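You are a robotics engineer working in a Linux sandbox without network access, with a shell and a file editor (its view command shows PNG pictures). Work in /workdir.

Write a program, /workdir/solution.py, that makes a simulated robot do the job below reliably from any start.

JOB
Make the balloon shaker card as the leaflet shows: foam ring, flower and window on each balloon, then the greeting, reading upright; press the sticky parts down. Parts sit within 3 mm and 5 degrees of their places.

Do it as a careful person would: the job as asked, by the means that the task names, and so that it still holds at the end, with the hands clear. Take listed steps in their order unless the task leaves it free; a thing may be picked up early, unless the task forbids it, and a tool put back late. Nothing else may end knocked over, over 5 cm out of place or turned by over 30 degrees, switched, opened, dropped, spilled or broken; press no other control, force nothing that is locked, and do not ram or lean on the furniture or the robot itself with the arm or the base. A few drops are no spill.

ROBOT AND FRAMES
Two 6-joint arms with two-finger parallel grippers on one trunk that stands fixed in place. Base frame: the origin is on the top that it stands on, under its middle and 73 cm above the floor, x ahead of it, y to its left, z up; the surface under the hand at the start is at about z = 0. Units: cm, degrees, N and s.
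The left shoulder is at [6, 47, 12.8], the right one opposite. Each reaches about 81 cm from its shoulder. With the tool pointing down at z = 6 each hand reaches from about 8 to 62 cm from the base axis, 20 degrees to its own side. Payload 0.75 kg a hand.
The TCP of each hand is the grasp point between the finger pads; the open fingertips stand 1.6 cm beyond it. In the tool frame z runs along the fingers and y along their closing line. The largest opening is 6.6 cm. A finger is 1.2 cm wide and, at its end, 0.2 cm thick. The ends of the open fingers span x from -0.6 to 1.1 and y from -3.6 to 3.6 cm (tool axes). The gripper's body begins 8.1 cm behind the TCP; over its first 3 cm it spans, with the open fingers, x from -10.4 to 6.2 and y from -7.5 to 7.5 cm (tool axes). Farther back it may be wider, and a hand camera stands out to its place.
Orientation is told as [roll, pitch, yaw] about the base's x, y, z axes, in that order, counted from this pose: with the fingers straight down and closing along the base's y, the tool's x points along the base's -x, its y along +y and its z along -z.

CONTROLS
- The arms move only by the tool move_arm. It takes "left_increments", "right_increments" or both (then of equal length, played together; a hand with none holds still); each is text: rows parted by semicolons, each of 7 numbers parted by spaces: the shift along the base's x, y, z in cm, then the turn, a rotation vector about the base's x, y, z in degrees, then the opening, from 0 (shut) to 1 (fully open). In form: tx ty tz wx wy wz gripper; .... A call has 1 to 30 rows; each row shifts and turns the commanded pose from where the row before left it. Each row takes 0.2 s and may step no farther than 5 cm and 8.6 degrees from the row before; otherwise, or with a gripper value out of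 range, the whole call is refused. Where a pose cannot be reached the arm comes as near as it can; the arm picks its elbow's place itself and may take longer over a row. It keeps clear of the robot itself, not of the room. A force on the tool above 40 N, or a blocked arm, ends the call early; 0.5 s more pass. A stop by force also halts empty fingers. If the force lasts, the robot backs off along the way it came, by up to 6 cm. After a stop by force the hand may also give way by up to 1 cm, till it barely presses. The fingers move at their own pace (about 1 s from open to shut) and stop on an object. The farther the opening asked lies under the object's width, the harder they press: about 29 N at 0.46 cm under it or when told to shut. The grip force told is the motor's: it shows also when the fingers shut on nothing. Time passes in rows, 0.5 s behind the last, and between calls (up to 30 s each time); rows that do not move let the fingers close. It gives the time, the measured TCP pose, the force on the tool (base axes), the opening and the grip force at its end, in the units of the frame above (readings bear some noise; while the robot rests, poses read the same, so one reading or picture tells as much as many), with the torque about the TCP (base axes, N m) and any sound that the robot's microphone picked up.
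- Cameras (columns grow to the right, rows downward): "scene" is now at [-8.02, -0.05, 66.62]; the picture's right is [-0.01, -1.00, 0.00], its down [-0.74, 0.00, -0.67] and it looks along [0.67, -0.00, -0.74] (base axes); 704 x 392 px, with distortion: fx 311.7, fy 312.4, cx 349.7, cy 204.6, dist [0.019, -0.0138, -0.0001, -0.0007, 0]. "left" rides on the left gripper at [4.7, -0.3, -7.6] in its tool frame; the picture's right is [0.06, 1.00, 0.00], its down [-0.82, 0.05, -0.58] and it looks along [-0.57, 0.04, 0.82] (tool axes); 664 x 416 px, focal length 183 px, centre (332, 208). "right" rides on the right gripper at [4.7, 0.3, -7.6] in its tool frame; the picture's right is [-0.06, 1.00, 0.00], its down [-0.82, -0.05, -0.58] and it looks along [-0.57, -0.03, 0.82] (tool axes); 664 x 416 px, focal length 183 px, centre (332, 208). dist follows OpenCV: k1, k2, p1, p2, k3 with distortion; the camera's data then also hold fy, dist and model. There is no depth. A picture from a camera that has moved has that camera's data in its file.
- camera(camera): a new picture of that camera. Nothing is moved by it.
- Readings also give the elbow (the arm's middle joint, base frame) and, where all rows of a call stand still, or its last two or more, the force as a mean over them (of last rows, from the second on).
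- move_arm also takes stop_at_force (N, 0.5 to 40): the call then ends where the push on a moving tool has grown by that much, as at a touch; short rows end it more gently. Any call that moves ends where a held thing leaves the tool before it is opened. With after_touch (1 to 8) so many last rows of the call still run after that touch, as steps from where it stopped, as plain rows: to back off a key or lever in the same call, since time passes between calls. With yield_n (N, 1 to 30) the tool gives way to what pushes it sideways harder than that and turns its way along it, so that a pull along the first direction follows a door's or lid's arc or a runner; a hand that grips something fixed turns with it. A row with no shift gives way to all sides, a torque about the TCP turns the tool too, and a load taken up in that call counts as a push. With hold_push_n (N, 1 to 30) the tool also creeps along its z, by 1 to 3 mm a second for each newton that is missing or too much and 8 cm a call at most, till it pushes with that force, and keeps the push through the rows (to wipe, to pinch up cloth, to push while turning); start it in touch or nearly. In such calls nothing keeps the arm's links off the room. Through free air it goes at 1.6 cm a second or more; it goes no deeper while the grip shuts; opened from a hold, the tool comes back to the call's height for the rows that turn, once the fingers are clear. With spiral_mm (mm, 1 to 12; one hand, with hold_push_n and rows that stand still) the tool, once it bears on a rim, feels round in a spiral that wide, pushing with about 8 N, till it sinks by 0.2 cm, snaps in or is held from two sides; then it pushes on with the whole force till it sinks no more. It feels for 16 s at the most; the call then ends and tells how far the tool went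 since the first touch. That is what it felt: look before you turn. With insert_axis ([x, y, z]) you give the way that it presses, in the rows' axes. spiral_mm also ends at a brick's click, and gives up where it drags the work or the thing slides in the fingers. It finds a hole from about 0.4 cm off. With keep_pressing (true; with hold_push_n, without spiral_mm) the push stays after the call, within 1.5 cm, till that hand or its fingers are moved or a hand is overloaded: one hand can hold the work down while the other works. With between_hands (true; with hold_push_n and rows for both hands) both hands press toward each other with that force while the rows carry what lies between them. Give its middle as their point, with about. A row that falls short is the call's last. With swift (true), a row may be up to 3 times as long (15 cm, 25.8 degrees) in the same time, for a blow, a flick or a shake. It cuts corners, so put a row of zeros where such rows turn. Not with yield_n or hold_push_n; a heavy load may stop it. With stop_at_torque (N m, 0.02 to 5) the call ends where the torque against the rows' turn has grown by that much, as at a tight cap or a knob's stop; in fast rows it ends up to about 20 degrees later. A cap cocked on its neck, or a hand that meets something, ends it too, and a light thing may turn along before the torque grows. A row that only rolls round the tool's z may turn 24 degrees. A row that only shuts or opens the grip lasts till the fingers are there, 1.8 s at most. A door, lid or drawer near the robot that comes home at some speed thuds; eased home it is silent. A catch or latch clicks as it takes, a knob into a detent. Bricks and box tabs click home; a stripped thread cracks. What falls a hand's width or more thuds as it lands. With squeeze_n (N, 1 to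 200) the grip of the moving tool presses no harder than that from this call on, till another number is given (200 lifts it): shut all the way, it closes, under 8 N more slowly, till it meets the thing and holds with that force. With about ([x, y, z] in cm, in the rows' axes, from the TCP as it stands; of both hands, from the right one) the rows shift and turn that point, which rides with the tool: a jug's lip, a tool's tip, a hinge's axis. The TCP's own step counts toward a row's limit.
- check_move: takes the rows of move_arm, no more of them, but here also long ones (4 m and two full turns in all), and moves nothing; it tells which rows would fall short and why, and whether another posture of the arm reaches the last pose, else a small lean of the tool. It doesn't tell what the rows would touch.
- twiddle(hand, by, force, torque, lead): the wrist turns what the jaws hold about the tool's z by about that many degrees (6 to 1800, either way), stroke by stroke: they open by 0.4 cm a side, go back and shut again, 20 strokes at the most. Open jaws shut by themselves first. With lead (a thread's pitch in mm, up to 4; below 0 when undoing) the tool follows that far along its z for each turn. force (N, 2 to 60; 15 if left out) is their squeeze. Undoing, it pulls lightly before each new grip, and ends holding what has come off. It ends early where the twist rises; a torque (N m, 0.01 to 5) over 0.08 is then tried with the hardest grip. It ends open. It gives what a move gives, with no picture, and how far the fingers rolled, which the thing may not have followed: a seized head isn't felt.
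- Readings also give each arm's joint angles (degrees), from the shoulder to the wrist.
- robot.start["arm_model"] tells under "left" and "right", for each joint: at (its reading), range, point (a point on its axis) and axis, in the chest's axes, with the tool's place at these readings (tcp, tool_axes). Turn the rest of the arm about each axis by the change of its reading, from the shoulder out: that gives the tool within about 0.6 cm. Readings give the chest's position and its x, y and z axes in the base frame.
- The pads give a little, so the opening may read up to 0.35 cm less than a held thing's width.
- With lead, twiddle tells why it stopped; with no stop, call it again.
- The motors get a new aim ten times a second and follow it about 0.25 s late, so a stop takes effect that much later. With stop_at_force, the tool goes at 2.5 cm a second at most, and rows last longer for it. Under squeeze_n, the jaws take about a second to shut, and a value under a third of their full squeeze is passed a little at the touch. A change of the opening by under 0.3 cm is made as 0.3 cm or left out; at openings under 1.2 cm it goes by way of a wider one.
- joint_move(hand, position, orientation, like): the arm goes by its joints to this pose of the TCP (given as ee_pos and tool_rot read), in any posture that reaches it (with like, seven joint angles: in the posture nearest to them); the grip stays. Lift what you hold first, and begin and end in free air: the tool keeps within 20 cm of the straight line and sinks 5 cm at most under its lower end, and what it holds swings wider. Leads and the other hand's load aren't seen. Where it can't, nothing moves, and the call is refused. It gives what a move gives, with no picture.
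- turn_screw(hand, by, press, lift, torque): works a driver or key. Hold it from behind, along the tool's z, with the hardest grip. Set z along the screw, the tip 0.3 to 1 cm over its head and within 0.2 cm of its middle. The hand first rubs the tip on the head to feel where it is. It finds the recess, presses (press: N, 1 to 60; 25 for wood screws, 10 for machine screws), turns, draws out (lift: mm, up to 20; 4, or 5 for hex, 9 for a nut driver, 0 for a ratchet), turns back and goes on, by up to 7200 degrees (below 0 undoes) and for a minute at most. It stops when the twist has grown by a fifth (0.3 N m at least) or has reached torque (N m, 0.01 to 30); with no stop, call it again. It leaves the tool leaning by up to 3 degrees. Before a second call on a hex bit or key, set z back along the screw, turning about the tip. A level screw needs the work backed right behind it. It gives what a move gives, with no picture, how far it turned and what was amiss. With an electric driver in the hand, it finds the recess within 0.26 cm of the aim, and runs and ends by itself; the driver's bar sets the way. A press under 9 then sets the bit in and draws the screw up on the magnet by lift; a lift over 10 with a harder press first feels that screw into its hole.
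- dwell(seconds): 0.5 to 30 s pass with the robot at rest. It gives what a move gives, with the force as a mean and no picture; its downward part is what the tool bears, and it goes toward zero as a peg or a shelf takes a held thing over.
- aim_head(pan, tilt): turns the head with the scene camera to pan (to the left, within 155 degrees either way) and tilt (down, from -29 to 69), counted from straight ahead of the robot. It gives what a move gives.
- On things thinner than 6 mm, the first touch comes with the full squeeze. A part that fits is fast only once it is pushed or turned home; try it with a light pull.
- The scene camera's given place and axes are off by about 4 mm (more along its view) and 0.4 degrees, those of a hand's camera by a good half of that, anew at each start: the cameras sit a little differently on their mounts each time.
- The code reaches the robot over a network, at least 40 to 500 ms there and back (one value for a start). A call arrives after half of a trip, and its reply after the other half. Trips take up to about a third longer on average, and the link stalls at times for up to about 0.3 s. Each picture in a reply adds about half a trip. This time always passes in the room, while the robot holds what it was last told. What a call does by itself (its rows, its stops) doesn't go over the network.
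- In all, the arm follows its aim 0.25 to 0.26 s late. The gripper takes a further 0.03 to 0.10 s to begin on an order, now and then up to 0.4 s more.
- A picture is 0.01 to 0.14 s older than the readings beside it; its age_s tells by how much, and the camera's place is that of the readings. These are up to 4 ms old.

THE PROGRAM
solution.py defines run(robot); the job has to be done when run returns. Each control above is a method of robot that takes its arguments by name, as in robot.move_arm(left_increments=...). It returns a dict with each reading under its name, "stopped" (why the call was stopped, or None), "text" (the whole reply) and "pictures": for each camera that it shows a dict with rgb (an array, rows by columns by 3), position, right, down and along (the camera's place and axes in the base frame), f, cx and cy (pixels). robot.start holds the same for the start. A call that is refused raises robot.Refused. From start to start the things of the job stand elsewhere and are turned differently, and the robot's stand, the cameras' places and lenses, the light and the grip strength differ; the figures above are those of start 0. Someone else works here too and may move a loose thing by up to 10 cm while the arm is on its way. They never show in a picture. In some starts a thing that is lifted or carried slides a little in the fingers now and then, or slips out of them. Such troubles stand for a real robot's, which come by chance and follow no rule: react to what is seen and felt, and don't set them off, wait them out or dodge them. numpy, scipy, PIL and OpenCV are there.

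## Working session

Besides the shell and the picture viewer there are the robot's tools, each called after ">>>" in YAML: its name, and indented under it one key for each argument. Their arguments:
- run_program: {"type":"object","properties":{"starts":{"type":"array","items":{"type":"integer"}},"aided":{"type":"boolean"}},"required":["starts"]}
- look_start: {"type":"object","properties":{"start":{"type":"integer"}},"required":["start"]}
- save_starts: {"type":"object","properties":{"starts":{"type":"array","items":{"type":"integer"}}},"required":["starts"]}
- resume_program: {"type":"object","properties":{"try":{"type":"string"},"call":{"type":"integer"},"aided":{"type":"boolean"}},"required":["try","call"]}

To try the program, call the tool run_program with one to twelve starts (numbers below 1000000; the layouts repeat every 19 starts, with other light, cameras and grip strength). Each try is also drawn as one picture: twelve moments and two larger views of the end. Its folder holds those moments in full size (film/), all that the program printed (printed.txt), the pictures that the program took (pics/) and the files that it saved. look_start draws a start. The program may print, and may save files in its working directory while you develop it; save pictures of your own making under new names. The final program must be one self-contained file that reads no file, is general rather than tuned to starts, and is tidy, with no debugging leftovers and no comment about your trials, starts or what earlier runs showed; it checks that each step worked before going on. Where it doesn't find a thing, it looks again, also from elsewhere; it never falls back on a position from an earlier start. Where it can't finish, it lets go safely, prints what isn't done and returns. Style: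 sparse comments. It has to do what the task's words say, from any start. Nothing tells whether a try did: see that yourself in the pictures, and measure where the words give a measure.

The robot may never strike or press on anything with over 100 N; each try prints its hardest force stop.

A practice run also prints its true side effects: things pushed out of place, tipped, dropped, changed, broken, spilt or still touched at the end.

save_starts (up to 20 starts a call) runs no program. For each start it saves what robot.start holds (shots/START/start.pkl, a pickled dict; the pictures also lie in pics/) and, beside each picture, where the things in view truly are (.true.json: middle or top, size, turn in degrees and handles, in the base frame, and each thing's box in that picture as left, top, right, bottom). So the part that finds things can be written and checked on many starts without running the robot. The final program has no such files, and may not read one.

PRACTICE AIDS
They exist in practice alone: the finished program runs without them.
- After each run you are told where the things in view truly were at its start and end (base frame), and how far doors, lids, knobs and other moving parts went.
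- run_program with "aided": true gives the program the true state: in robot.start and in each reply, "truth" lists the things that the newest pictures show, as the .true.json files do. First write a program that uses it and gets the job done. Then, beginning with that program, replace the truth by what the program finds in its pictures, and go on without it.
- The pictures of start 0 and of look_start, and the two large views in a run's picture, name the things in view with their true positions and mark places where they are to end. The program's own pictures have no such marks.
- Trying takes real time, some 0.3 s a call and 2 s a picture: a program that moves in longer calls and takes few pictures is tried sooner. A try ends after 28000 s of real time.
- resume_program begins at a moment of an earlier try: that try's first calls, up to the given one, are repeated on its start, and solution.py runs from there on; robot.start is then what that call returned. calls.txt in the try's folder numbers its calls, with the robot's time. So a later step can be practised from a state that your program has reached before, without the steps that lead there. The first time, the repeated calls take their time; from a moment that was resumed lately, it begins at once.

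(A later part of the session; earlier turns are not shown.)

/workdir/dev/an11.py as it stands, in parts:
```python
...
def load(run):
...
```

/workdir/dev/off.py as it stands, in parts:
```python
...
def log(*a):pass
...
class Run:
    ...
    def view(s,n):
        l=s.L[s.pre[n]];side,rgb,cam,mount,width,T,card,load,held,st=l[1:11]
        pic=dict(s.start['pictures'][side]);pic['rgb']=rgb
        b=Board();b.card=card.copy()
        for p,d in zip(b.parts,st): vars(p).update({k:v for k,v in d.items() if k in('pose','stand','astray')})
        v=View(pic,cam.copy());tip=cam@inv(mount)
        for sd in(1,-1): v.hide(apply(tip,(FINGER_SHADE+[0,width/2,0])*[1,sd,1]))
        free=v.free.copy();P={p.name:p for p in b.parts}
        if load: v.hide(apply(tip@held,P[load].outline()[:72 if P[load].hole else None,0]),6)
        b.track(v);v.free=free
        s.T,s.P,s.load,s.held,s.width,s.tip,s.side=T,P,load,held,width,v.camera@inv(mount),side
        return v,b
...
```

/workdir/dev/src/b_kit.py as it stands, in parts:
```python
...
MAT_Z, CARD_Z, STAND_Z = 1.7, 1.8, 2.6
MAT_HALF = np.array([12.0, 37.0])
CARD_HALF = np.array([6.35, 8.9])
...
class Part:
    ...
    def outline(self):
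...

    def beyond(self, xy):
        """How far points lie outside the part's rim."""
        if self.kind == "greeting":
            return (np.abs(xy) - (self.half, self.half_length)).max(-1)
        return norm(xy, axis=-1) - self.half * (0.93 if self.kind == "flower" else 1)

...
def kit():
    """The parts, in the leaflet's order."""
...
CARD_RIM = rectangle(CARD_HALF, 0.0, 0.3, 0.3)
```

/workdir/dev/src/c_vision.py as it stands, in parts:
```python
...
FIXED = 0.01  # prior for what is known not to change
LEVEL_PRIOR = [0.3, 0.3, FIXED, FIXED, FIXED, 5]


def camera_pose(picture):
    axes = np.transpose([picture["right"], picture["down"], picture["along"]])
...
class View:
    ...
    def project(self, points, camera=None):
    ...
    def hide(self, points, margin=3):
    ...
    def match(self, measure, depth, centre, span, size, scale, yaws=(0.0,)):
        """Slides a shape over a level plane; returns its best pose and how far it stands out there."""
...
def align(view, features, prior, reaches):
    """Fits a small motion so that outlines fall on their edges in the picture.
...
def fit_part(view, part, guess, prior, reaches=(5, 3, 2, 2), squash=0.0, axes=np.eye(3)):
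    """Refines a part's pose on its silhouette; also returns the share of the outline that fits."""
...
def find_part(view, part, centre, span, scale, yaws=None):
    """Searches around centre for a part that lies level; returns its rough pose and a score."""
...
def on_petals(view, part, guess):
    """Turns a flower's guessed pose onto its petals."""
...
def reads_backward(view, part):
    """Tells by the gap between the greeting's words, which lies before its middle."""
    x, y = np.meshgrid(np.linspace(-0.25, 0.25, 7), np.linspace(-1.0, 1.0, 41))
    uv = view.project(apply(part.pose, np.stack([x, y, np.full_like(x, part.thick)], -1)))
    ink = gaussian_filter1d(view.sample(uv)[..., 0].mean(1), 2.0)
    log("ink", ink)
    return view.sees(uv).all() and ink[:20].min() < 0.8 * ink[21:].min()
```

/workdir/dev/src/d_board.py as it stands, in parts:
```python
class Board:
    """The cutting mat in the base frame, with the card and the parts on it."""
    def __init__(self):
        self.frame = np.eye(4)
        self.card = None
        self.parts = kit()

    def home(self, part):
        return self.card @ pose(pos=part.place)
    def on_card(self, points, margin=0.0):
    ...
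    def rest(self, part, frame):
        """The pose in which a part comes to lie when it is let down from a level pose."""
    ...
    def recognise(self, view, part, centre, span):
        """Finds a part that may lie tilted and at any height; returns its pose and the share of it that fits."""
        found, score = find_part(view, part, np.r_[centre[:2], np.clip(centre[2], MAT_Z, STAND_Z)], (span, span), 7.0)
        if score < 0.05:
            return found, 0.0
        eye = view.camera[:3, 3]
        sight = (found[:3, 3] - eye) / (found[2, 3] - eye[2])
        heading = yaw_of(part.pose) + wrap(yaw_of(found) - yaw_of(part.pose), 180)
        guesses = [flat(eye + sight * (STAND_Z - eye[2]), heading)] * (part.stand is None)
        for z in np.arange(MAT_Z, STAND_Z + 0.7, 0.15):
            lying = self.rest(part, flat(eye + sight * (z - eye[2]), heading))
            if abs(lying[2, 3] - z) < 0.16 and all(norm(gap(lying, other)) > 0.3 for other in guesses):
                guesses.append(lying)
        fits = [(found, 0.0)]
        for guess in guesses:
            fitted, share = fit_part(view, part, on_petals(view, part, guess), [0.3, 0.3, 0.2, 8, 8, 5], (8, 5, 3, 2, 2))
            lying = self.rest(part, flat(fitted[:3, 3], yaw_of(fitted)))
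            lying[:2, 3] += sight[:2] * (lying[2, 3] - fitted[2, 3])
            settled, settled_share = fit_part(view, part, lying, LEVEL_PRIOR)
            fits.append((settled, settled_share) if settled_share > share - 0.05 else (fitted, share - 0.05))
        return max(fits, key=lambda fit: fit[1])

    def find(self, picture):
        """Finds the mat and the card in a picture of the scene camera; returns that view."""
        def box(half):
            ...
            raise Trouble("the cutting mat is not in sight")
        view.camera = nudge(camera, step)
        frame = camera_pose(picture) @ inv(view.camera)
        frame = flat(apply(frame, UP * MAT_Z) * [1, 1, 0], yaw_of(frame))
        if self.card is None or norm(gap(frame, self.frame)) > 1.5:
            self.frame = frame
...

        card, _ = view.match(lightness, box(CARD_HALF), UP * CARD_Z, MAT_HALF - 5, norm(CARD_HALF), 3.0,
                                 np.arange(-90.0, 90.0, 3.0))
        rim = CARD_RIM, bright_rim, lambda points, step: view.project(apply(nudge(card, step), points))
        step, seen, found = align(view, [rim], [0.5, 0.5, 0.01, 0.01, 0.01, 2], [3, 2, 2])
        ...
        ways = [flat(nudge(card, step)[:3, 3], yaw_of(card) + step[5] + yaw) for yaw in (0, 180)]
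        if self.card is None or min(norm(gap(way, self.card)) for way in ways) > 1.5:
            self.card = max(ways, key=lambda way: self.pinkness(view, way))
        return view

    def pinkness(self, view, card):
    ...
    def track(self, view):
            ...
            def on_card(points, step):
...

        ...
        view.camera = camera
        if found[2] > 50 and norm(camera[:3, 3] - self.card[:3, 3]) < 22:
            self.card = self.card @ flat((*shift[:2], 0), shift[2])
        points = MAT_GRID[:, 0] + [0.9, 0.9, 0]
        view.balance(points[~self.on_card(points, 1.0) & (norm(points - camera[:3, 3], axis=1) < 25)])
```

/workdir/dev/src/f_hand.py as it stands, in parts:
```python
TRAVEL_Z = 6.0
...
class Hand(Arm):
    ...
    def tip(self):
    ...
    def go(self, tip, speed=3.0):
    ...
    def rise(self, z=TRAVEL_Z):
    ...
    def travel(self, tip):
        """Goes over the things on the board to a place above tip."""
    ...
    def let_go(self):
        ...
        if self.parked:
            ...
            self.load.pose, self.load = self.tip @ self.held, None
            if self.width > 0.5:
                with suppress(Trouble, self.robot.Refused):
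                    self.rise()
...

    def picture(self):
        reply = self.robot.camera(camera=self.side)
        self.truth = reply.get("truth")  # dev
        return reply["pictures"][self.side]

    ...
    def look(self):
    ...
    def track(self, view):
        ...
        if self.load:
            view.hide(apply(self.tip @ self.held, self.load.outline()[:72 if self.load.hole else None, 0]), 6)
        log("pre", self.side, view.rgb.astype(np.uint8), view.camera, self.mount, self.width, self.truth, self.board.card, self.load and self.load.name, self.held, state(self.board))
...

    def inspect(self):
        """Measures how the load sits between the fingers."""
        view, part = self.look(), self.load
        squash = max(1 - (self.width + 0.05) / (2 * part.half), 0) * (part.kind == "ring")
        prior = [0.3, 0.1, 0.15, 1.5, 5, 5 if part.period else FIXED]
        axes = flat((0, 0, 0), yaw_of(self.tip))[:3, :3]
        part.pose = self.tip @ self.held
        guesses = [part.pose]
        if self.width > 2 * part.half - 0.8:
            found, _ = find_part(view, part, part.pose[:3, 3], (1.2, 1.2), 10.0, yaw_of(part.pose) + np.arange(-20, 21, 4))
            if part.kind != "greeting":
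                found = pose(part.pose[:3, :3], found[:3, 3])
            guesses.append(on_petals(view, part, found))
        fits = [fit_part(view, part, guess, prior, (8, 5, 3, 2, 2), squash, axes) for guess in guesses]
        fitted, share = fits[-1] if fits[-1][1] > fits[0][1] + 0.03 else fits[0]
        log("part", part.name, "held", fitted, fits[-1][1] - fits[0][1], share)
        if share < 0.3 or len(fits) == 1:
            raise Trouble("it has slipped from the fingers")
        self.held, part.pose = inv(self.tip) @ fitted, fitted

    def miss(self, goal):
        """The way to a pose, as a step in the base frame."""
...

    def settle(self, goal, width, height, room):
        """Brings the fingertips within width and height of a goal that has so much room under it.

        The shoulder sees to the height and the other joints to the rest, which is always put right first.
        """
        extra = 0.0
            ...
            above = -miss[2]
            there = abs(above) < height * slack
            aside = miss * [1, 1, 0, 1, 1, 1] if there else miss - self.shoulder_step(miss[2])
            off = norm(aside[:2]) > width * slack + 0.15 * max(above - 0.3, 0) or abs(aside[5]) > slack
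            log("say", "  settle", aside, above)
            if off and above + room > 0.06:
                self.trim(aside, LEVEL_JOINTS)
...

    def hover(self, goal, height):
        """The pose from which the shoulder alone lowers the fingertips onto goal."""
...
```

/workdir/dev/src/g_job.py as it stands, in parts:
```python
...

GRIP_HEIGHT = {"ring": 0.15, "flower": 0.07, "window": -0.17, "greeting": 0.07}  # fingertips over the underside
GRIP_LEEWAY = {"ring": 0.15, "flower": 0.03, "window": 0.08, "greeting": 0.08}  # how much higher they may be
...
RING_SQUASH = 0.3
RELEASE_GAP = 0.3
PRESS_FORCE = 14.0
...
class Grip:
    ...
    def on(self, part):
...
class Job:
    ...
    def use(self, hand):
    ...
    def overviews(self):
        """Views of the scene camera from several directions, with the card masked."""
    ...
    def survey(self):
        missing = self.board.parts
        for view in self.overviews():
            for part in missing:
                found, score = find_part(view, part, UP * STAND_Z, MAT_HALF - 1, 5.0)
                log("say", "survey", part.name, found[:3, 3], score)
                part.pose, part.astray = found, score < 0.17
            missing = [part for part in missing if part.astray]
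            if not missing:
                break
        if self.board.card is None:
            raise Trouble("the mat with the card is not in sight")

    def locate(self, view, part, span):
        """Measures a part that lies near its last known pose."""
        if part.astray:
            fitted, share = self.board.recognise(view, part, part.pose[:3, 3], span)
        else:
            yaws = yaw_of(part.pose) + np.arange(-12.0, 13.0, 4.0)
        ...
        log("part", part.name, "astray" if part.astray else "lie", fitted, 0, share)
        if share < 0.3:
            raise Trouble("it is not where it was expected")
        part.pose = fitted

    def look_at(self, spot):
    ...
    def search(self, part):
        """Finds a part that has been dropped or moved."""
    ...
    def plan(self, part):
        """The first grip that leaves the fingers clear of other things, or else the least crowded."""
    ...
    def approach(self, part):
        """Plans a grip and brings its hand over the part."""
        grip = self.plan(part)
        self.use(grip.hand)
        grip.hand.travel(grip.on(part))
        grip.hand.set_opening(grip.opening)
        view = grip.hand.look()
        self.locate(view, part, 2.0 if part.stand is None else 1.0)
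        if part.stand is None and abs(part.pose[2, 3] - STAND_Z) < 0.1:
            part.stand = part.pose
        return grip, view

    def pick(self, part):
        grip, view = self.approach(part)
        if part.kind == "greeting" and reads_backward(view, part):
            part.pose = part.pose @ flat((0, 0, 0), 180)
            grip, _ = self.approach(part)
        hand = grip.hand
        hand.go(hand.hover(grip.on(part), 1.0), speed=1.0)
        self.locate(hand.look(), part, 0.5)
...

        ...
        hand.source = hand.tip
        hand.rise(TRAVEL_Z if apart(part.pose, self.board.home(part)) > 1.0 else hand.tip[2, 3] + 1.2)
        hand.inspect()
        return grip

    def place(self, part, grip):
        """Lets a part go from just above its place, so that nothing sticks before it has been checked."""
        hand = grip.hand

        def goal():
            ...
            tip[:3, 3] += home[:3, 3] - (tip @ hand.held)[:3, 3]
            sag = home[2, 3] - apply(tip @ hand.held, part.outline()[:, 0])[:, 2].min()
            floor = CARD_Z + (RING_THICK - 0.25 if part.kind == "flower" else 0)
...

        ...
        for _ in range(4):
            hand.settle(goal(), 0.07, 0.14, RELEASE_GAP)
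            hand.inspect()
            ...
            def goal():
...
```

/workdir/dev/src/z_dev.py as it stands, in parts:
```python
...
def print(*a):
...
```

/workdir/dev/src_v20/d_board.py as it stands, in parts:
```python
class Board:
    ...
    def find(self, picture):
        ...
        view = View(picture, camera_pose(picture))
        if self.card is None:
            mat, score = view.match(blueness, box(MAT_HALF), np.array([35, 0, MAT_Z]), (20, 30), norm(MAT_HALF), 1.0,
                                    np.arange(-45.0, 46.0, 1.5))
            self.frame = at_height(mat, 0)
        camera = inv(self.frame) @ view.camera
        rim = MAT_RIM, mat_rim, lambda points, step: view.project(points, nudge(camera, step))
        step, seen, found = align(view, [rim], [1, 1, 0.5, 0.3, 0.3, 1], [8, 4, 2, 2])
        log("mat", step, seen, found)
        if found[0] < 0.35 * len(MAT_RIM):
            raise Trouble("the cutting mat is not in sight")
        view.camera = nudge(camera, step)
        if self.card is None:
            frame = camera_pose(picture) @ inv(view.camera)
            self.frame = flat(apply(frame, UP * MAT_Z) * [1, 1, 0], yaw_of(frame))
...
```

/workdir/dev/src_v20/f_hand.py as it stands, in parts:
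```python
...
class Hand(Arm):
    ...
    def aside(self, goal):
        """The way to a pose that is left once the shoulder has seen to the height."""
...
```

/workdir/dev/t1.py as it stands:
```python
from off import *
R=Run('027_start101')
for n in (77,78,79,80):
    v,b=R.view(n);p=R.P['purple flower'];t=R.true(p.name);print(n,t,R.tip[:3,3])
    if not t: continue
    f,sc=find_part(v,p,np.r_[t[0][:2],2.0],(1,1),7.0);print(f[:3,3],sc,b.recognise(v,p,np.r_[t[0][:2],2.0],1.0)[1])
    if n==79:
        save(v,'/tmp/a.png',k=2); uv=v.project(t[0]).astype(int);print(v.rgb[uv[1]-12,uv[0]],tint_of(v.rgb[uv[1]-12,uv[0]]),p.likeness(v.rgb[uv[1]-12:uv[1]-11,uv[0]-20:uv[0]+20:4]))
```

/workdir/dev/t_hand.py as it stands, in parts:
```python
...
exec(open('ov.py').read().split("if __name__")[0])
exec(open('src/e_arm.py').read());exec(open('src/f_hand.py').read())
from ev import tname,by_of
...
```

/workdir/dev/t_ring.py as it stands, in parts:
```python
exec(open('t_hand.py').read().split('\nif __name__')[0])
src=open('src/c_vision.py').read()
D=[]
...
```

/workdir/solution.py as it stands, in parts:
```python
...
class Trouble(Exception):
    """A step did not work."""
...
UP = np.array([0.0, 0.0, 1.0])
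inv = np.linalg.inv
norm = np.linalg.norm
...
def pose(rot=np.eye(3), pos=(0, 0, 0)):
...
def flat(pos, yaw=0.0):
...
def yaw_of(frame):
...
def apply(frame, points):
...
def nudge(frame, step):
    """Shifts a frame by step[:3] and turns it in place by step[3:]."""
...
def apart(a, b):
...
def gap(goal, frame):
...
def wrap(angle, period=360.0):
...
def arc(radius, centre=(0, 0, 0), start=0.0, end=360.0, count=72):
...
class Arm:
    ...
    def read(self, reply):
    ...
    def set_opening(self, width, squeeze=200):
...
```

View /tmp/a.png

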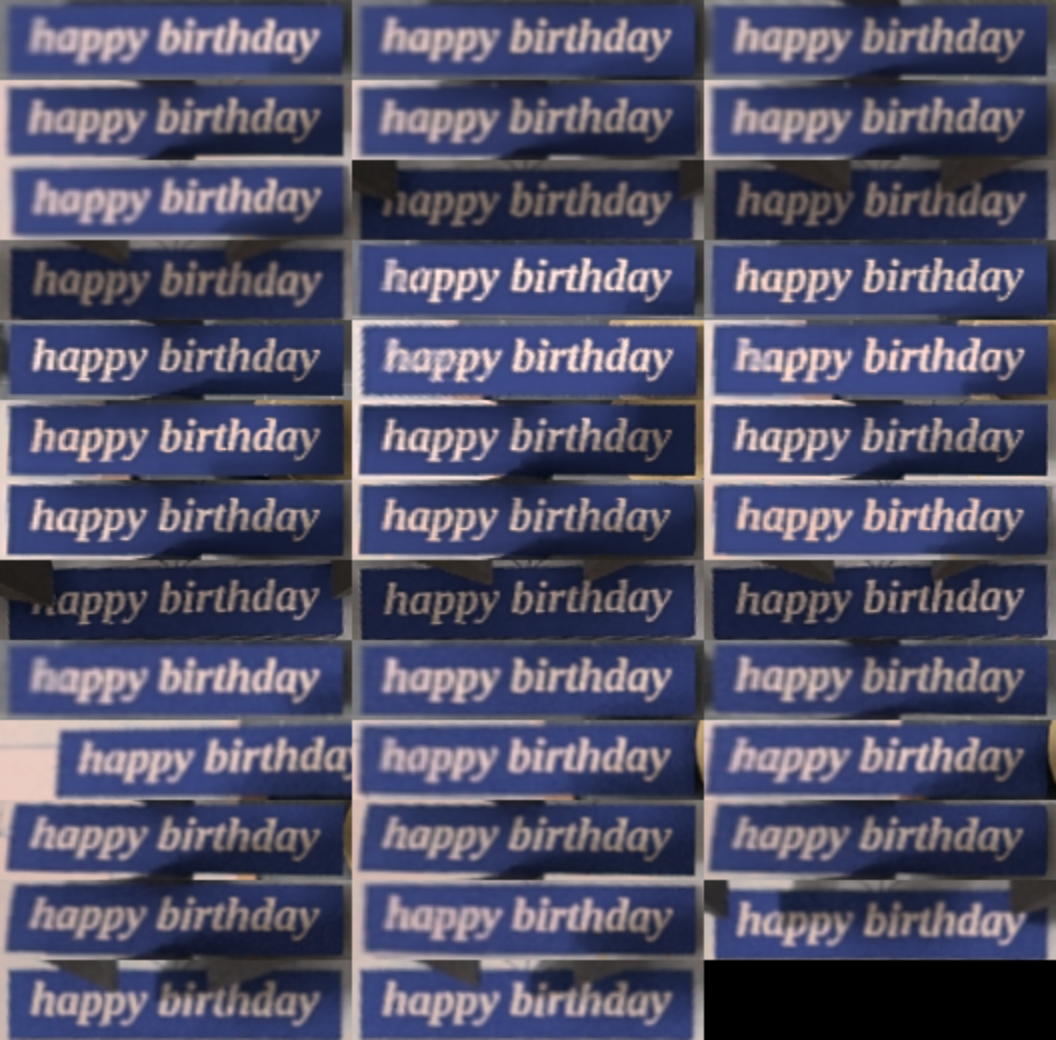

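```bash
cd /workdir/dev; rm -rf src_v27; cp -r src src_v27; rm DROP.txt; python3 - <<'EOF'
def sub(f,a,b,n=1):
    s=open('src/'+f).read(); assert s.count(a)==n,(f,a,s.count(a)); open('src/'+f,'w').write(s.replace(a,b))

# recognise: always try the plain level hypotheses too
sub('d_board.py','''        guesses = [flat(eye + sight * (STAND_Z - eye[2]), heading)] * (part.stand is None)
        for z in np.arange(MAT_Z, STAND_Z + 0.7, 0.15):
            lying = self.rest(part, flat(eye + sight * (z - eye[2]), heading))
            if abs(lying[2, 3] - z) < 0.16 and all(norm(gap(lying, other)) > 0.3 for other in guesses):
                guesses.append(lying)
        fits = [(found, 0.0)]
        for guess in guesses:
            fitted, share = fit_part(view, part, on_petals(view, part, guess), [0.3, 0.3, 0.2, 8, 8, 5], (8, 5, 3, 2, 2))
''','''
        def level_at(z):
            return flat(eye + sight * (z - eye[2]), heading)

        levels = [CARD_Z if self.on_card(found[:3, 3]) else MAT_Z] + [STAND_Z] * (part.stand is None)
        guesses = [level_at(z) for z in levels]
        fits = [fit_part(view, part, on_petals(view, part, guess), LEVEL_PRIOR) for guess in guesses]
        for z in np.arange(MAT_Z, STAND_Z + 0.7, 0.15):
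            lying = self.rest(part, level_at(z))
            if abs(lying[2, 3] - z) < 0.16 and all(norm(gap(lying, other)) > 0.3 for other in guesses):
                guesses.append(lying)
        for guess in guesses:
            fitted, share = fit_part(view, part, on_petals(view, part, guess), TILTED_PRIOR, WIDE_REACHES)
''')
sub('c_vision.py','''LEVEL_PRIOR = [0.3, 0.3, FIXED, FIXED, FIXED, 5]
''','''LEVEL_PRIOR = [0.3, 0.3, FIXED, FIXED, FIXED, 5]
TILTED_PRIOR = [0.3, 0.3, 0.2, 8, 8, 5]
WIDE_REACHES = (8, 5, 3, 2, 2)
''')
sub('c_vision.py','''    log("ink", ink)
''','')
# card displacement
sub('d_board.py','''        self.card = None
        self.parts = kit()
''','''        self.card = None
        self.card_off = 0.0  # how far from its known pose the last hand view showed it
        self.parts = kit()
''')
sub('d_board.py','''        card, _ = view.match(lightness, box(CARD_HALF), UP * CARD_Z, MAT_HALF - 5, norm(CARD_HALF), 3.0,
                                 np.arange(-90.0, 90.0, 3.0))
''','''        card, _ = view.match(lightness, box(CARD_HALF), UP * CARD_Z, MAT_HALF - 5, norm(CARD_HALF), 3.0,
                             np.arange(-90.0, 90.0, 3.0))
''')
sub('d_board.py','''        if self.card is None or min(norm(gap(way, self.card)) for way in ways) > 1.5:
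            self.card = max(ways, key=lambda way: self.pinkness(view, way))
        return view
''','''        if self.card is None:
            self.card = max(ways, key=lambda way: self.pinkness(view, way))
        card = min(ways, key=lambda way: norm(gap(way, self.card)))
        if self.card_off > 1 or apart(card, self.card) > 1:
            self.move_card(card)
        return view

    def move_card(self, card):
        for part in self.parts:
            if part.pose is not None and self.on_card(part.pose[:3, 3]):
                part.pose = card @ inv(self.card) @ part.pose
        self.card, self.card_off = card, 0.0
''')
sub('d_board.py','''        if found[2] > 50 and norm(camera[:3, 3] - self.card[:3, 3]) < 22:
            self.card = self.card @ flat((*shift[:2], 0), shift[2])
''','''        if seen[2] > 50 and norm(camera[:3, 3] - self.card[:3, 3]) < 22:
            self.card_off = 0.0 if found[2] > 0.4 * seen[2] else self.card_offset(view)
            if found[2] > 50:
                self.card = self.card @ flat((*shift[:2], 0), shift[2])
''')
s=open('src/d_board.py').read()
s+='''
    def card_offset(self, view):
        """How far the card has been lifted or shifted; infinite if it does not show nearby."""
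        rim = CARD_RIM, bright_rim, lambda points, step: view.project(apply(nudge(self.card, step), points))
        step, seen, found = align(view, [rim], [0.3, 0.3, 0.3, 2, 2, 1], [16, 8, 4, 2, 2])
        log("say", "card offset", step, seen, found)
        return norm(step[:3]) if found[0] > 0.4 * seen[0] else np.inf
'''
open('src/d_board.py','w').write(s)

# inspect
s=open('src/f_hand.py').read()
a=s.index('    def inspect(self):');b=s.index('    def miss(self')
s=s[:a]+'''    def inspect(self):
        """Measures how the load sits between the fingers."""
        view, part = self.look(), self.load
        part.pose = self.tip @ self.held
        if self.width < 2 * part.half - 0.8 or self.squeeze < 0.3:
            raise Trouble("it has slipped from the fingers")
        squash = max(1 - (self.width + 0.05) / (2 * part.half), 0) * (part.kind == "ring")
        prior = [0.3, 0.1, 0.15, 1.5, 5, 5 if part.period else FIXED]
        axes = flat((0, 0, 0), yaw_of(self.tip))[:3, :3]
        found, _ = find_part(view, part, part.pose[:3, 3], (1.2, 1.2), 10.0, yaw_of(part.pose) + np.arange(-20, 21, 4))
        if part.kind != "greeting":
            found = on_petals(view, part, pose(part.pose[:3, :3], found[:3, 3]))
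        same, slid = (fit_part(view, part, guess, prior, WIDE_REACHES, squash, axes) for guess in (part.pose, found))
        fitted, share = slid if slid[1] > same[1] + 0.03 else same
        log("part", part.name, "held", fitted, slid[1] - same[1], share)
        if share > 0.35:
            self.held, part.pose = inv(self.tip) @ fitted, fitted
        elif part.kind != "ring":  # white foam hardly shows over the white card
            raise Trouble("it does not sit right in the fingers")

'''+s[b:]
open('src/f_hand.py','w').write(s)
sub('f_hand.py','''        reply = self.robot.camera(camera=self.side)
''','''        reply = self.robot.camera(camera=self.side)
        self.read(reply)
''')
sub('f_hand.py','''    def settle(self, goal, width, height, room):
        """Brings the fingertips within width and height of a goal that has so much room under it.

        The shoulder sees to the height and the other joints to the rest, which is always put right first.
        """''','''    def settle(self, goal, width, height, room, sink=0.0):
        """Brings the fingertips within width and height of a goal that has so much room under it.

        The shoulder sees to the height and the other joints to the rest, which is always put right first.
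        They may end lower by sink.
        """''')
sub('f_hand.py','''            there = abs(above) < height * slack
''','''            there, touching = -sink - height * slack < above < height * slack, above + room < 0.06
''')
sub('f_hand.py','''            off = norm(aside[:2]) > width * slack + 0.15 * max(above - 0.3, 0) or abs(aside[5]) > slack
''','''            slack *= 2.5 if touching else 1
            off = norm(aside[:2]) > width * slack + 0.15 * max(above - 0.3, 0) or abs(aside[5]) > slack
''')
sub('f_hand.py','if off and above + room > 0.06:','if off and not touching:')
sub('f_hand.py','''            if self.width > 0.5:
''','''            if self.width > 0.5 and self.squeeze > 0.15:
''')

# job
sub('g_job.py','"window": -0.17,','"window": -0.24,')
sub('g_job.py','RELEASE_GAP = 0.3','RELEASE_GAP = 0.4')
sub('g_job.py','''        missing = self.board.parts
        for view in self.overviews():
            for part in missing:
                found, score = find_part(view, part, UP * STAND_Z, MAT_HALF - 1, 5.0)
                log("say", "survey", part.name, found[:3, 3], score)
                part.pose, part.astray = found, score < 0.17
            missing = [part for part in missing if part.astray]
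            if not missing:
                break
''','''        """Finds the parts, the white rings last, which are the easiest to mistake."""
        for view in self.overviews():
            for part in reversed(self.board.parts):
                if part.pose is None or part.astray:
                    part.pose, score = find_part(view, part, UP * STAND_Z, MAT_HALF - 1, 5.0)
                    log("say", "survey", part.name, part.pose[:3, 3], score)
                    part.astray = score < 0.17
                if not part.astray:
                    view.hide(apply(part.pose, part.rim()), 0)
            if not any(part.astray for part in self.board.parts):
                break
''')
sub('b_kit.py','''    def beyond(self, xy):''','''    def rim(self):
        return self.outline()[:, 0] if self.kind == "greeting" else arc(self.half, count=24)[:, 0]

    def beyond(self, xy):''')
sub('f_hand.py','self.load.outline()[:72 if self.load.hole else None, 0]','self.load.rim()')
sub('g_job.py','apply(tip @ hand.held, part.outline()[:, 0])','apply(tip @ hand.held, part.rim())')
sub('g_job.py','''        if share < 0.3:
            raise Trouble("it is not where it was expected")
        part.pose = fitted
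''','''        if share < (0.25 if part.stand is not None and not part.astray else 0.36):
            raise Trouble("it is not where it was expected")
        part.pose = fitted
        if part.kind == "greeting" and share > 0.7 and reads_backward(view, part):
            part.pose = fitted @ flat((0, 0, 0), 180)
''')
sub('g_job.py','''        """Plans a grip and brings its hand over the part."""
        grip = self.plan(part)
        self.use(grip.hand)
        grip.hand.travel(grip.on(part))
        grip.hand.set_opening(grip.opening)
        view = grip.hand.look()
        self.locate(view, part, 2.0 if part.stand is None else 1.0)
        if part.stand is None and abs(part.pose[2, 3] - STAND_Z) < 0.1:
            part.stand = part.pose
        return grip, view

    def pick(self, part):
        grip, view = self.approach(part)
        if part.kind == "greeting" and reads_backward(view, part):
            part.pose = part.pose @ flat((0, 0, 0), 180)
            grip, _ = self.approach(part)
        hand = grip.hand
''','''        """Plans a grip and brings its hand over the part, anew if the part lies otherwise than was thought."""
        for _ in range(3):
            grip, thought = self.plan(part), part.pose
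            self.use(grip.hand)
            grip.hand.travel(grip.on(part))
            grip.hand.set_opening(grip.opening)
            self.locate(grip.hand.look(), part, 2.0 if part.stand is None else 1.0)
            if abs(wrap(yaw_of(part.pose) - yaw_of(thought))) < 90 and not (
                    part.astray and apart(part.pose, thought) > 0.3):
                break
        if part.stand is None and abs(part.pose[2, 3] - STAND_Z) < 0.1:
            part.stand = part.pose
        return grip

    def pick(self, part):
        grip = self.approach(part)
        hand = grip.hand
''')
sub('g_job.py','''        hand.rise(TRAVEL_Z if apart(part.pose, self.board.home(part)) > 1.0 else hand.tip[2, 3] + 1.2)
        hand.inspect()
        return grip
''','''        from_card = self.board.on_card(part.pose[:3, 3], part.half)
        hand.rise(hand.tip[2, 3] + 1.1 if from_card else TRAVEL_Z)
        hand.inspect()
        if from_card and self.board.card_off > 0.4:
            hand.settle(hand.source, 0.2, 0.15, 0.1)
            hand.load = None
            raise Trouble("the card comes up with it")
        return grip
''')
sub('g_job.py','''            hand.inspect()
            hand.go(hand.hover(goal(), 1.1), speed=1.0)
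        hand.settle(hand.hover(goal(), 0.4), 0.12, 0.2, RELEASE_GAP + 0.4)
''','''            hand.inspect()
            if self.board.card_off > 1:
                raise Trouble("the card is not where it was")
            hand.go(hand.hover(goal(), 1.0), speed=1.0)
        hand.settle(hand.hover(goal(), 0.35), 0.12, 0.2, RELEASE_GAP + 0.35, sink=0.3)
''')
sub('g_job.py','hand.settle(goal(), 0.07, 0.14, RELEASE_GAP)','hand.settle(goal(), 0.07, 0.14, RELEASE_GAP, sink=RELEASE_GAP)')
sub('g_job.py','''                if part.astray:
                    self.search(part)
''','''                if self.board.card_off > 1:
                    next(self.overviews(), None)
                if part.astray:
                    self.search(part)
''')
s=open('off.py').read().replace("P[load].outline()[:72 if P[load].hole else None,0]","P[load].rim()");open('off.py','w').write(s)
EOF
cat src/[a-z]_*.py > ../solution.py; python3 t1.py; ls ../runs/027_start102/pics | head -12; cat ov.py
```

```text
77 (array([  1. , -27.6,   1.9]), -6.0, 0) [  1.04 -18.67   6.31]
[  1.14 -27.03   2.  ] 0.2454303354024887 0.3819444444444444
78 (array([  1. , -27.6,   1.9]), -6.0, 0) [  1.25 -24.58   6.21]
[  1.  -27.6   2. ] 0.7447627186775208 0.9305555555555556
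79 (array([  1. , -27.6,   1.9]), -6.0, 0) [  1.03 -27.5    6.05]
[  1.  -27.6   2. ] 0.7134960293769836 0.9444444444444444
[120.83  70.65 138.92] [0.48 0.61] [[0. 0. 0. 1. 1. 1. 1. 1. 0. 0.]]
80 (array([  1. , -27.6,   1.9]), -6.0, 0) [  0.94 -27.65   6.04]
[  1.  -27.6   2. ] 0.7180967926979065 0.9444444444444444
000_left.json
000_left.png
000_right.json
000_right.png
000_scene.json
000_scene.png
004_scene.json
004_scene.png
008_right.json
008_right.png
012_right.json
012_right.png
import pickle,sys
def log(*a): pass
for f in('a_geom','b_kit','c_vision','d_board'): exec(open(f'src/{f}.py').read())
K={p.name:p for p in kit()}
def looks(run):
    out=[]
    for l in pickle.load(open(f'../runs/{run}/log.pkl','rb')):
        if l[0]=='pre': out.append(dict(side=l[1],rgb=l[2],cam0=l[3],cam=l[3],mount=l[4],w=l[5],truth=l[6],card=l[7],load=l[8],held=l[9],parts=[]))
        if l[0]=='look': out[-1]['cam']=l[2]@out[-1]['mount']
        if l[0]=='part': out[-1]['parts'].append(l[1:])
    return out
if __name__=='__main__':
  ims=[];run=None
  for a in sys.argv[1:]:
    if 'start' in a: L=looks(a);continue
    l=L[int(a)];v=View(dict(rgb=l['rgb'],f=183,cx=332,cy=208),l['cam']);S=3;x0,y0=257,110
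    im=cv2.resize(l['rgb'][y0:y0+135,x0:x0+150,::-1],None,fx=S,fy=S,interpolation=cv2.INTER_CUBIC)
    for name,kind,P,sc,sh in l['parts']:
        p=K[name];sq=1
        o=p.outline()*[1,sq,1];out=np.cross(o[:,1]-o[:,0],UP);o[((apply(inv(P),v.camera[:3,3])-o[:,0])*out).sum(-1)<0]+=UP*p.thick
        for u in (v.project(apply(P,o[::2,0]))-[x0,y0]+.5)*S-.5: cv2.circle(im,tuple(np.round(u).astype(int)),1,(0,255,0),-1)
        cv2.putText(im,f'{a} {name} {kind} {sc:.2f} {sh:.2f}',(4,14),0,.5,(0,255,255),1)
    ims.append(im)
  while len(ims)%3: ims.append(ims[0]*0)
  cv2.imwrite('/tmp/m.png',np.vstack([np.hstack(ims[i:i+3]) for i in range(0,len(ims),3)]))
```

```bash
cd /workdir/dev; sed -i 's/if self.width > 0.5 and self.squeeze > 0.15:/if self.width > 0.5:/' src/f_hand.py; cat > t7.py <<'EOF'
from off import *
import json
from PIL import Image
for run in sorted(os.listdir('../runs')):
    fs=sorted(glob.glob(f'../runs/{run}/pics/00[1-9]_scene.png'))
    if not fs or run[:3] in('021','022','023','024'): continue
    pic=json.load(open(fs[0][:-3]+'json'));pic['rgb']=np.array(Image.open(fs[0]).convert('RGB'))
    b=Board();v=b.find(pic);v.hide(apply(b.card,CARD_RIM[:,0]));out=[]
    for p in reversed(b.parts):
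        p.pose,sc=find_part(v,p,UP*STAND_Z,MAT_HALF-1,5.0);v.hide(apply(p.pose,p.rim()),0)
        out.append('%5.1f,%5.1f:%.2f'%(*p.pose[:2,3],sc))
    print(run[-8:],*out)
EOF
python3 t7.py; head -12 ../runs/025_start14/calls.txt | cut -c1-200
```

```text
8_start6  -6.4,-26.2:0.58   1.4,-15.0:0.41   1.6, 23.4:0.46   1.6,-23.6:0.46   1.6, 30.4:0.47   1.6,-30.6:0.56  -6.4, 30.4:0.56  -6.2, 22.6:0.45  -6.4,-15.0:0.58  -6.4,-15.0:0.38
8_start7  -6.4,-26.2:0.49   1.6,-15.0:0.33   1.4, 23.4:0.30   1.4,-23.6:0.34   1.6, 30.6:0.40   1.6,-30.4:0.47  -6.4, 30.4:0.51  -6.2, 22.6:0.42  -6.4,-15.0:0.55  -6.4,-14.8:0.36
_start10  -6.4,-26.2:0.61   1.4,-15.0:0.42   1.6, 23.4:0.43   1.6,-23.6:0.45   1.6, 30.6:0.46   1.6,-30.6:0.56  -6.6, 30.4:0.56  -6.2, 22.6:0.57  -6.4,-15.0:0.58   1.8, 15.0:0.55
_start11  -6.4,-26.2:0.59   1.4,-15.2:0.40   1.6, 23.4:0.49   1.6,-23.6:0.47   1.6, 30.6:0.46   1.6,-30.6:0.57  -6.4, 30.4:0.57  -6.2, 22.6:0.43  -6.4,-15.0:0.58   1.8, 15.0:0.36
_start12  -6.4,-26.2:0.51   1.4,-15.0:0.39   1.4, 23.4:0.43   1.6,-23.6:0.39   1.6, 30.6:0.44   1.6,-30.4:0.53  -6.4, 30.4:0.52  -6.2, 22.8:0.44  -6.4,-15.0:0.56   1.8, 15.2:0.32
9_start3  -6.4,-26.2:0.56   1.4,-15.0:0.37   1.4, 23.4:0.32   1.6,-23.6:0.40   1.6, 30.6:0.38   1.6,-30.6:0.52  -6.6, 30.6:0.51  -6.4, 22.6:0.54  -6.4,-15.0:0.54   1.8, 15.2:0.51
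9_start8  -6.4,-26.2:0.54   1.4,-15.0:0.41   1.6, 23.4:0.43   1.6,-23.6:0.48   1.6, 30.6:0.48   1.6,-30.6:0.57  -6.4, 30.4:0.56  -6.4, 22.6:0.58  -6.4,-15.0:0.57   1.8, 15.0:0.58
9_start9  -6.4,-26.2:0.55   1.4,-15.0:0.39   1.6, 23.6:0.42   1.6,-23.4:0.41   1.6, 30.6:0.43   1.6,-30.4:0.52  -6.6, 30.4:0.55  -6.4, 22.6:0.35  -6.4,-15.0:0.54  -6.6,-14.8:0.32
_start13  -6.4,-26.2:0.63   1.6,-15.0:0.43   1.4, 23.4:0.50   1.6,-23.6:0.49   1.6, 30.6:0.49   1.6,-30.6:0.59  -6.4, 30.4:0.57  -6.2, 22.6:0.48  -6.4,-15.0:0.59  -6.6,-15.0:0.38
_start17  -6.4,-26.4:0.55   1.6,-15.0:0.41   1.6, 23.4:0.39   1.6,-23.6:0.46   1.6, 30.6:0.41   1.6,-30.6:0.57  -6.4, 30.4:0.53  -6.4, 22.6:0.54  -6.2,-15.2:0.55   1.8, 15.0:0.57
_start14  -6.4,-26.2:0.56   1.4,-15.2:0.41   1.6, 23.4:0.48   1.6,-23.6:0.47   1.6, 30.4:0.45   1.6,-30.6:0.57  -6.4, 30.4:0.55  -6.4, 22.6:0.44  -6.4,-15.0:0.57  -6.4,-14.8:0.38
start101  -6.4,-26.2:0.61   1.4,-15.0:0.44   1.6, 23.4:0.52   1.6,-23.6:0.51   1.6, 30.6:0.52   1.6,-30.6:0.59  -6.4, 30.4:0.58  -6.2, 22.6:0.46  -6.4,-15.0:0.61   1.8, 15.0:0.38
start102  -6.4,-26.2:0.46   1.4,-15.0:0.33   1.4, 23.4:0.34   1.4,-23.6:0.34   1.6, 30.6:0.39   1.6,-30.6:0.47  -6.4, 30.4:0.48  -6.2, 22.6:0.34  -6.4,-15.0:0.54  -6.4,-15.0:0.30
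start103  -6.4,-26.2:0.56   1.4,-15.0:0.43   1.6, 23.6:0.48   1.6,-23.6:0.49   1.6, 30.6:0.50   1.6,-30.6:0.59  -6.6, 30.4:0.56  -6.4, 22.6:0.59  -6.4,-15.0:0.59   1.6, 15.0:0.55
start104  -6.4,-26.2:0.60   1.6,-15.0:0.45   1.6, 23.4:0.52   1.6,-23.6:0.51   1.6, 30.6:0.53   1.6,-30.6:0.59  -6.6, 30.4:0.57  -6.4, 22.6:0.47  -6.4,-15.0:0.61   1.8, 15.0:0.38
start101  -6.4,-26.2:0.60   1.4,-15.0:0.44   1.6, 23.4:0.52   1.6,-23.6:0.50   1.6, 30.4:0.52   1.6,-30.6:0.59  -6.6, 30.4:0.57  -6.4, 22.6:0.45  -6.4,-15.0:0.60   1.8, 15.0:0.41
start102  -6.4,-26.2:0.46   1.4,-15.0:0.33   1.4, 23.4:0.34   1.4,-23.6:0.34   1.6, 30.6:0.37   1.6,-30.6:0.47  -6.4, 30.4:0.48  -6.2, 22.6:0.33  -6.4,-15.0:0.54  -6.4,-15.0:0.30
start103  -6.4,-26.2:0.56   1.4,-15.0:0.43   1.6, 23.6:0.48   1.6,-23.6:0.48   1.6, 30.6:0.49   1.6,-30.6:0.58  -6.6, 30.4:0.57  -6.4, 22.6:0.59  -6.2,-15.0:0.58   1.6, 15.0:0.55
start104  -6.4,-26.2:0.59   1.4,-15.0:0.45   1.6, 23.4:0.54   1.6,-23.6:0.51   1.6, 30.6:0.51   1.6,-30.6:0.61  -6.6, 30.4:0.57  -6.4, 22.6:0.47  -6.4,-15.0:0.61   1.8, 15.0:0.39
1 1.9 s joint_move
2 4.0 s joint_move
3 5.5 s aim_head
4 5.8 s camera
5 10.9 s move_arm
6 12.1 s move_arm
7 12.5 s camera
8 16.1 s move_arm
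9 17.3 s move_arm
10 17.6 s camera
11 20.9 s move_arm
12 21.2 s camera
```

```bash
cd /workdir/dev; sed -i 's/view.hide(apply(part.pose, part.rim()), 0)/view.hide(apply(part.pose, part.rim()))/' src/g_job.py; sed -i 's/p.rim()),0)/p.rim()))/; s/    print(run\[-8:\],\*out)/    v.hide(apply(p.pose,p.rim()));q,sc=find_part(v,p,UP*STAND_Z,MAT_HALF-1,5.0);print(run[-8:],*out[-3:],"next",q[:2,3],"%.2f"%sc)/' t7.py; python3 t7.py
```

```text
8_start6  -6.2, 22.6:0.45  -6.4,-15.0:0.58   1.8, 15.0:0.35 next [-9.  33.8] 0.12
8_start7  -6.2, 22.6:0.42  -6.4,-15.0:0.55   1.8, 15.0:0.29 next [-9.8 33.8] 0.15
_start10  -6.2, 22.6:0.57  -6.4,-15.0:0.58   1.8, 15.0:0.55 next [-10.  34.] 0.12
_start11  -6.2, 22.6:0.43  -6.4,-15.0:0.58   1.8, 15.0:0.36 next [-10.   33.8] 0.12
_start12  -6.2, 22.8:0.44  -6.4,-15.0:0.56   1.8, 15.2:0.32 next [-10.   33.8] 0.13
9_start3  -6.4, 22.6:0.54  -6.4,-15.0:0.54   1.8, 15.2:0.51 next [-10.2   7.4] 0.11
9_start8  -6.4, 22.6:0.58  -6.4,-15.0:0.57   1.8, 15.0:0.58 next [-10.   -7.2] 0.12
9_start9  -6.4, 22.6:0.35  -6.4,-15.0:0.54   1.8, 15.2:0.26 next [-10.   33.8] 0.12
_start13  -6.2, 22.6:0.48  -6.4,-15.0:0.59   1.8, 15.0:0.32 next [-10.   33.8] 0.12
_start17  -6.4, 22.6:0.54  -6.2,-15.2:0.55   1.8, 15.0:0.57 next [-10.    7.2] 0.11
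_start14  -6.4, 22.6:0.44  -6.4,-15.0:0.57   1.8, 15.0:0.34 next [-5.6 33.8] 0.13
start101  -6.2, 22.6:0.46  -6.4,-15.0:0.61   1.8, 15.0:0.38 next [-10.2  -5.8] 0.11
start102  -6.2, 22.6:0.34  -6.4,-15.0:0.54   1.8, 15.0:0.24 next [-10.   33.8] 0.12
start103  -6.4, 22.6:0.59  -6.4,-15.0:0.59   1.6, 15.0:0.55 next [-9. 34.] 0.15
start104  -6.4, 22.6:0.47  -6.4,-15.0:0.61   1.8, 15.0:0.38 next [-8.  33.8] 0.12
start101  -6.4, 22.6:0.45  -6.4,-15.0:0.60   1.8, 15.0:0.41 next [-8.  33.8] 0.13
start102  -6.2, 22.6:0.33  -6.4,-15.0:0.54   1.8, 15.0:0.23 next [-10.   33.8] 0.13
start103  -6.4, 22.6:0.59  -6.2,-15.0:0.58   1.6, 15.0:0.55 next [-10.  34.] 0.12
start104  -6.4, 22.6:0.47  -6.4,-15.0:0.61   1.8, 15.0:0.39 next [-5.6 33.8] 0.13
```

```bash
cd /workdir/dev; cat src/[a-z]_*.py > ../solution.py; ls EXP.py DROP.txt 2>&1; rm -rf ../runs/026_* ../runs/021_* ../runs/022_* ../runs/023_* ../runs/024_*; python3 -c "import ast;ast.parse(open('../solution.py').read())"
```

```text
ls: cannot access 'EXP.py': No such file or directory
ls: cannot access 'DROP.txt': No such file or directory
```

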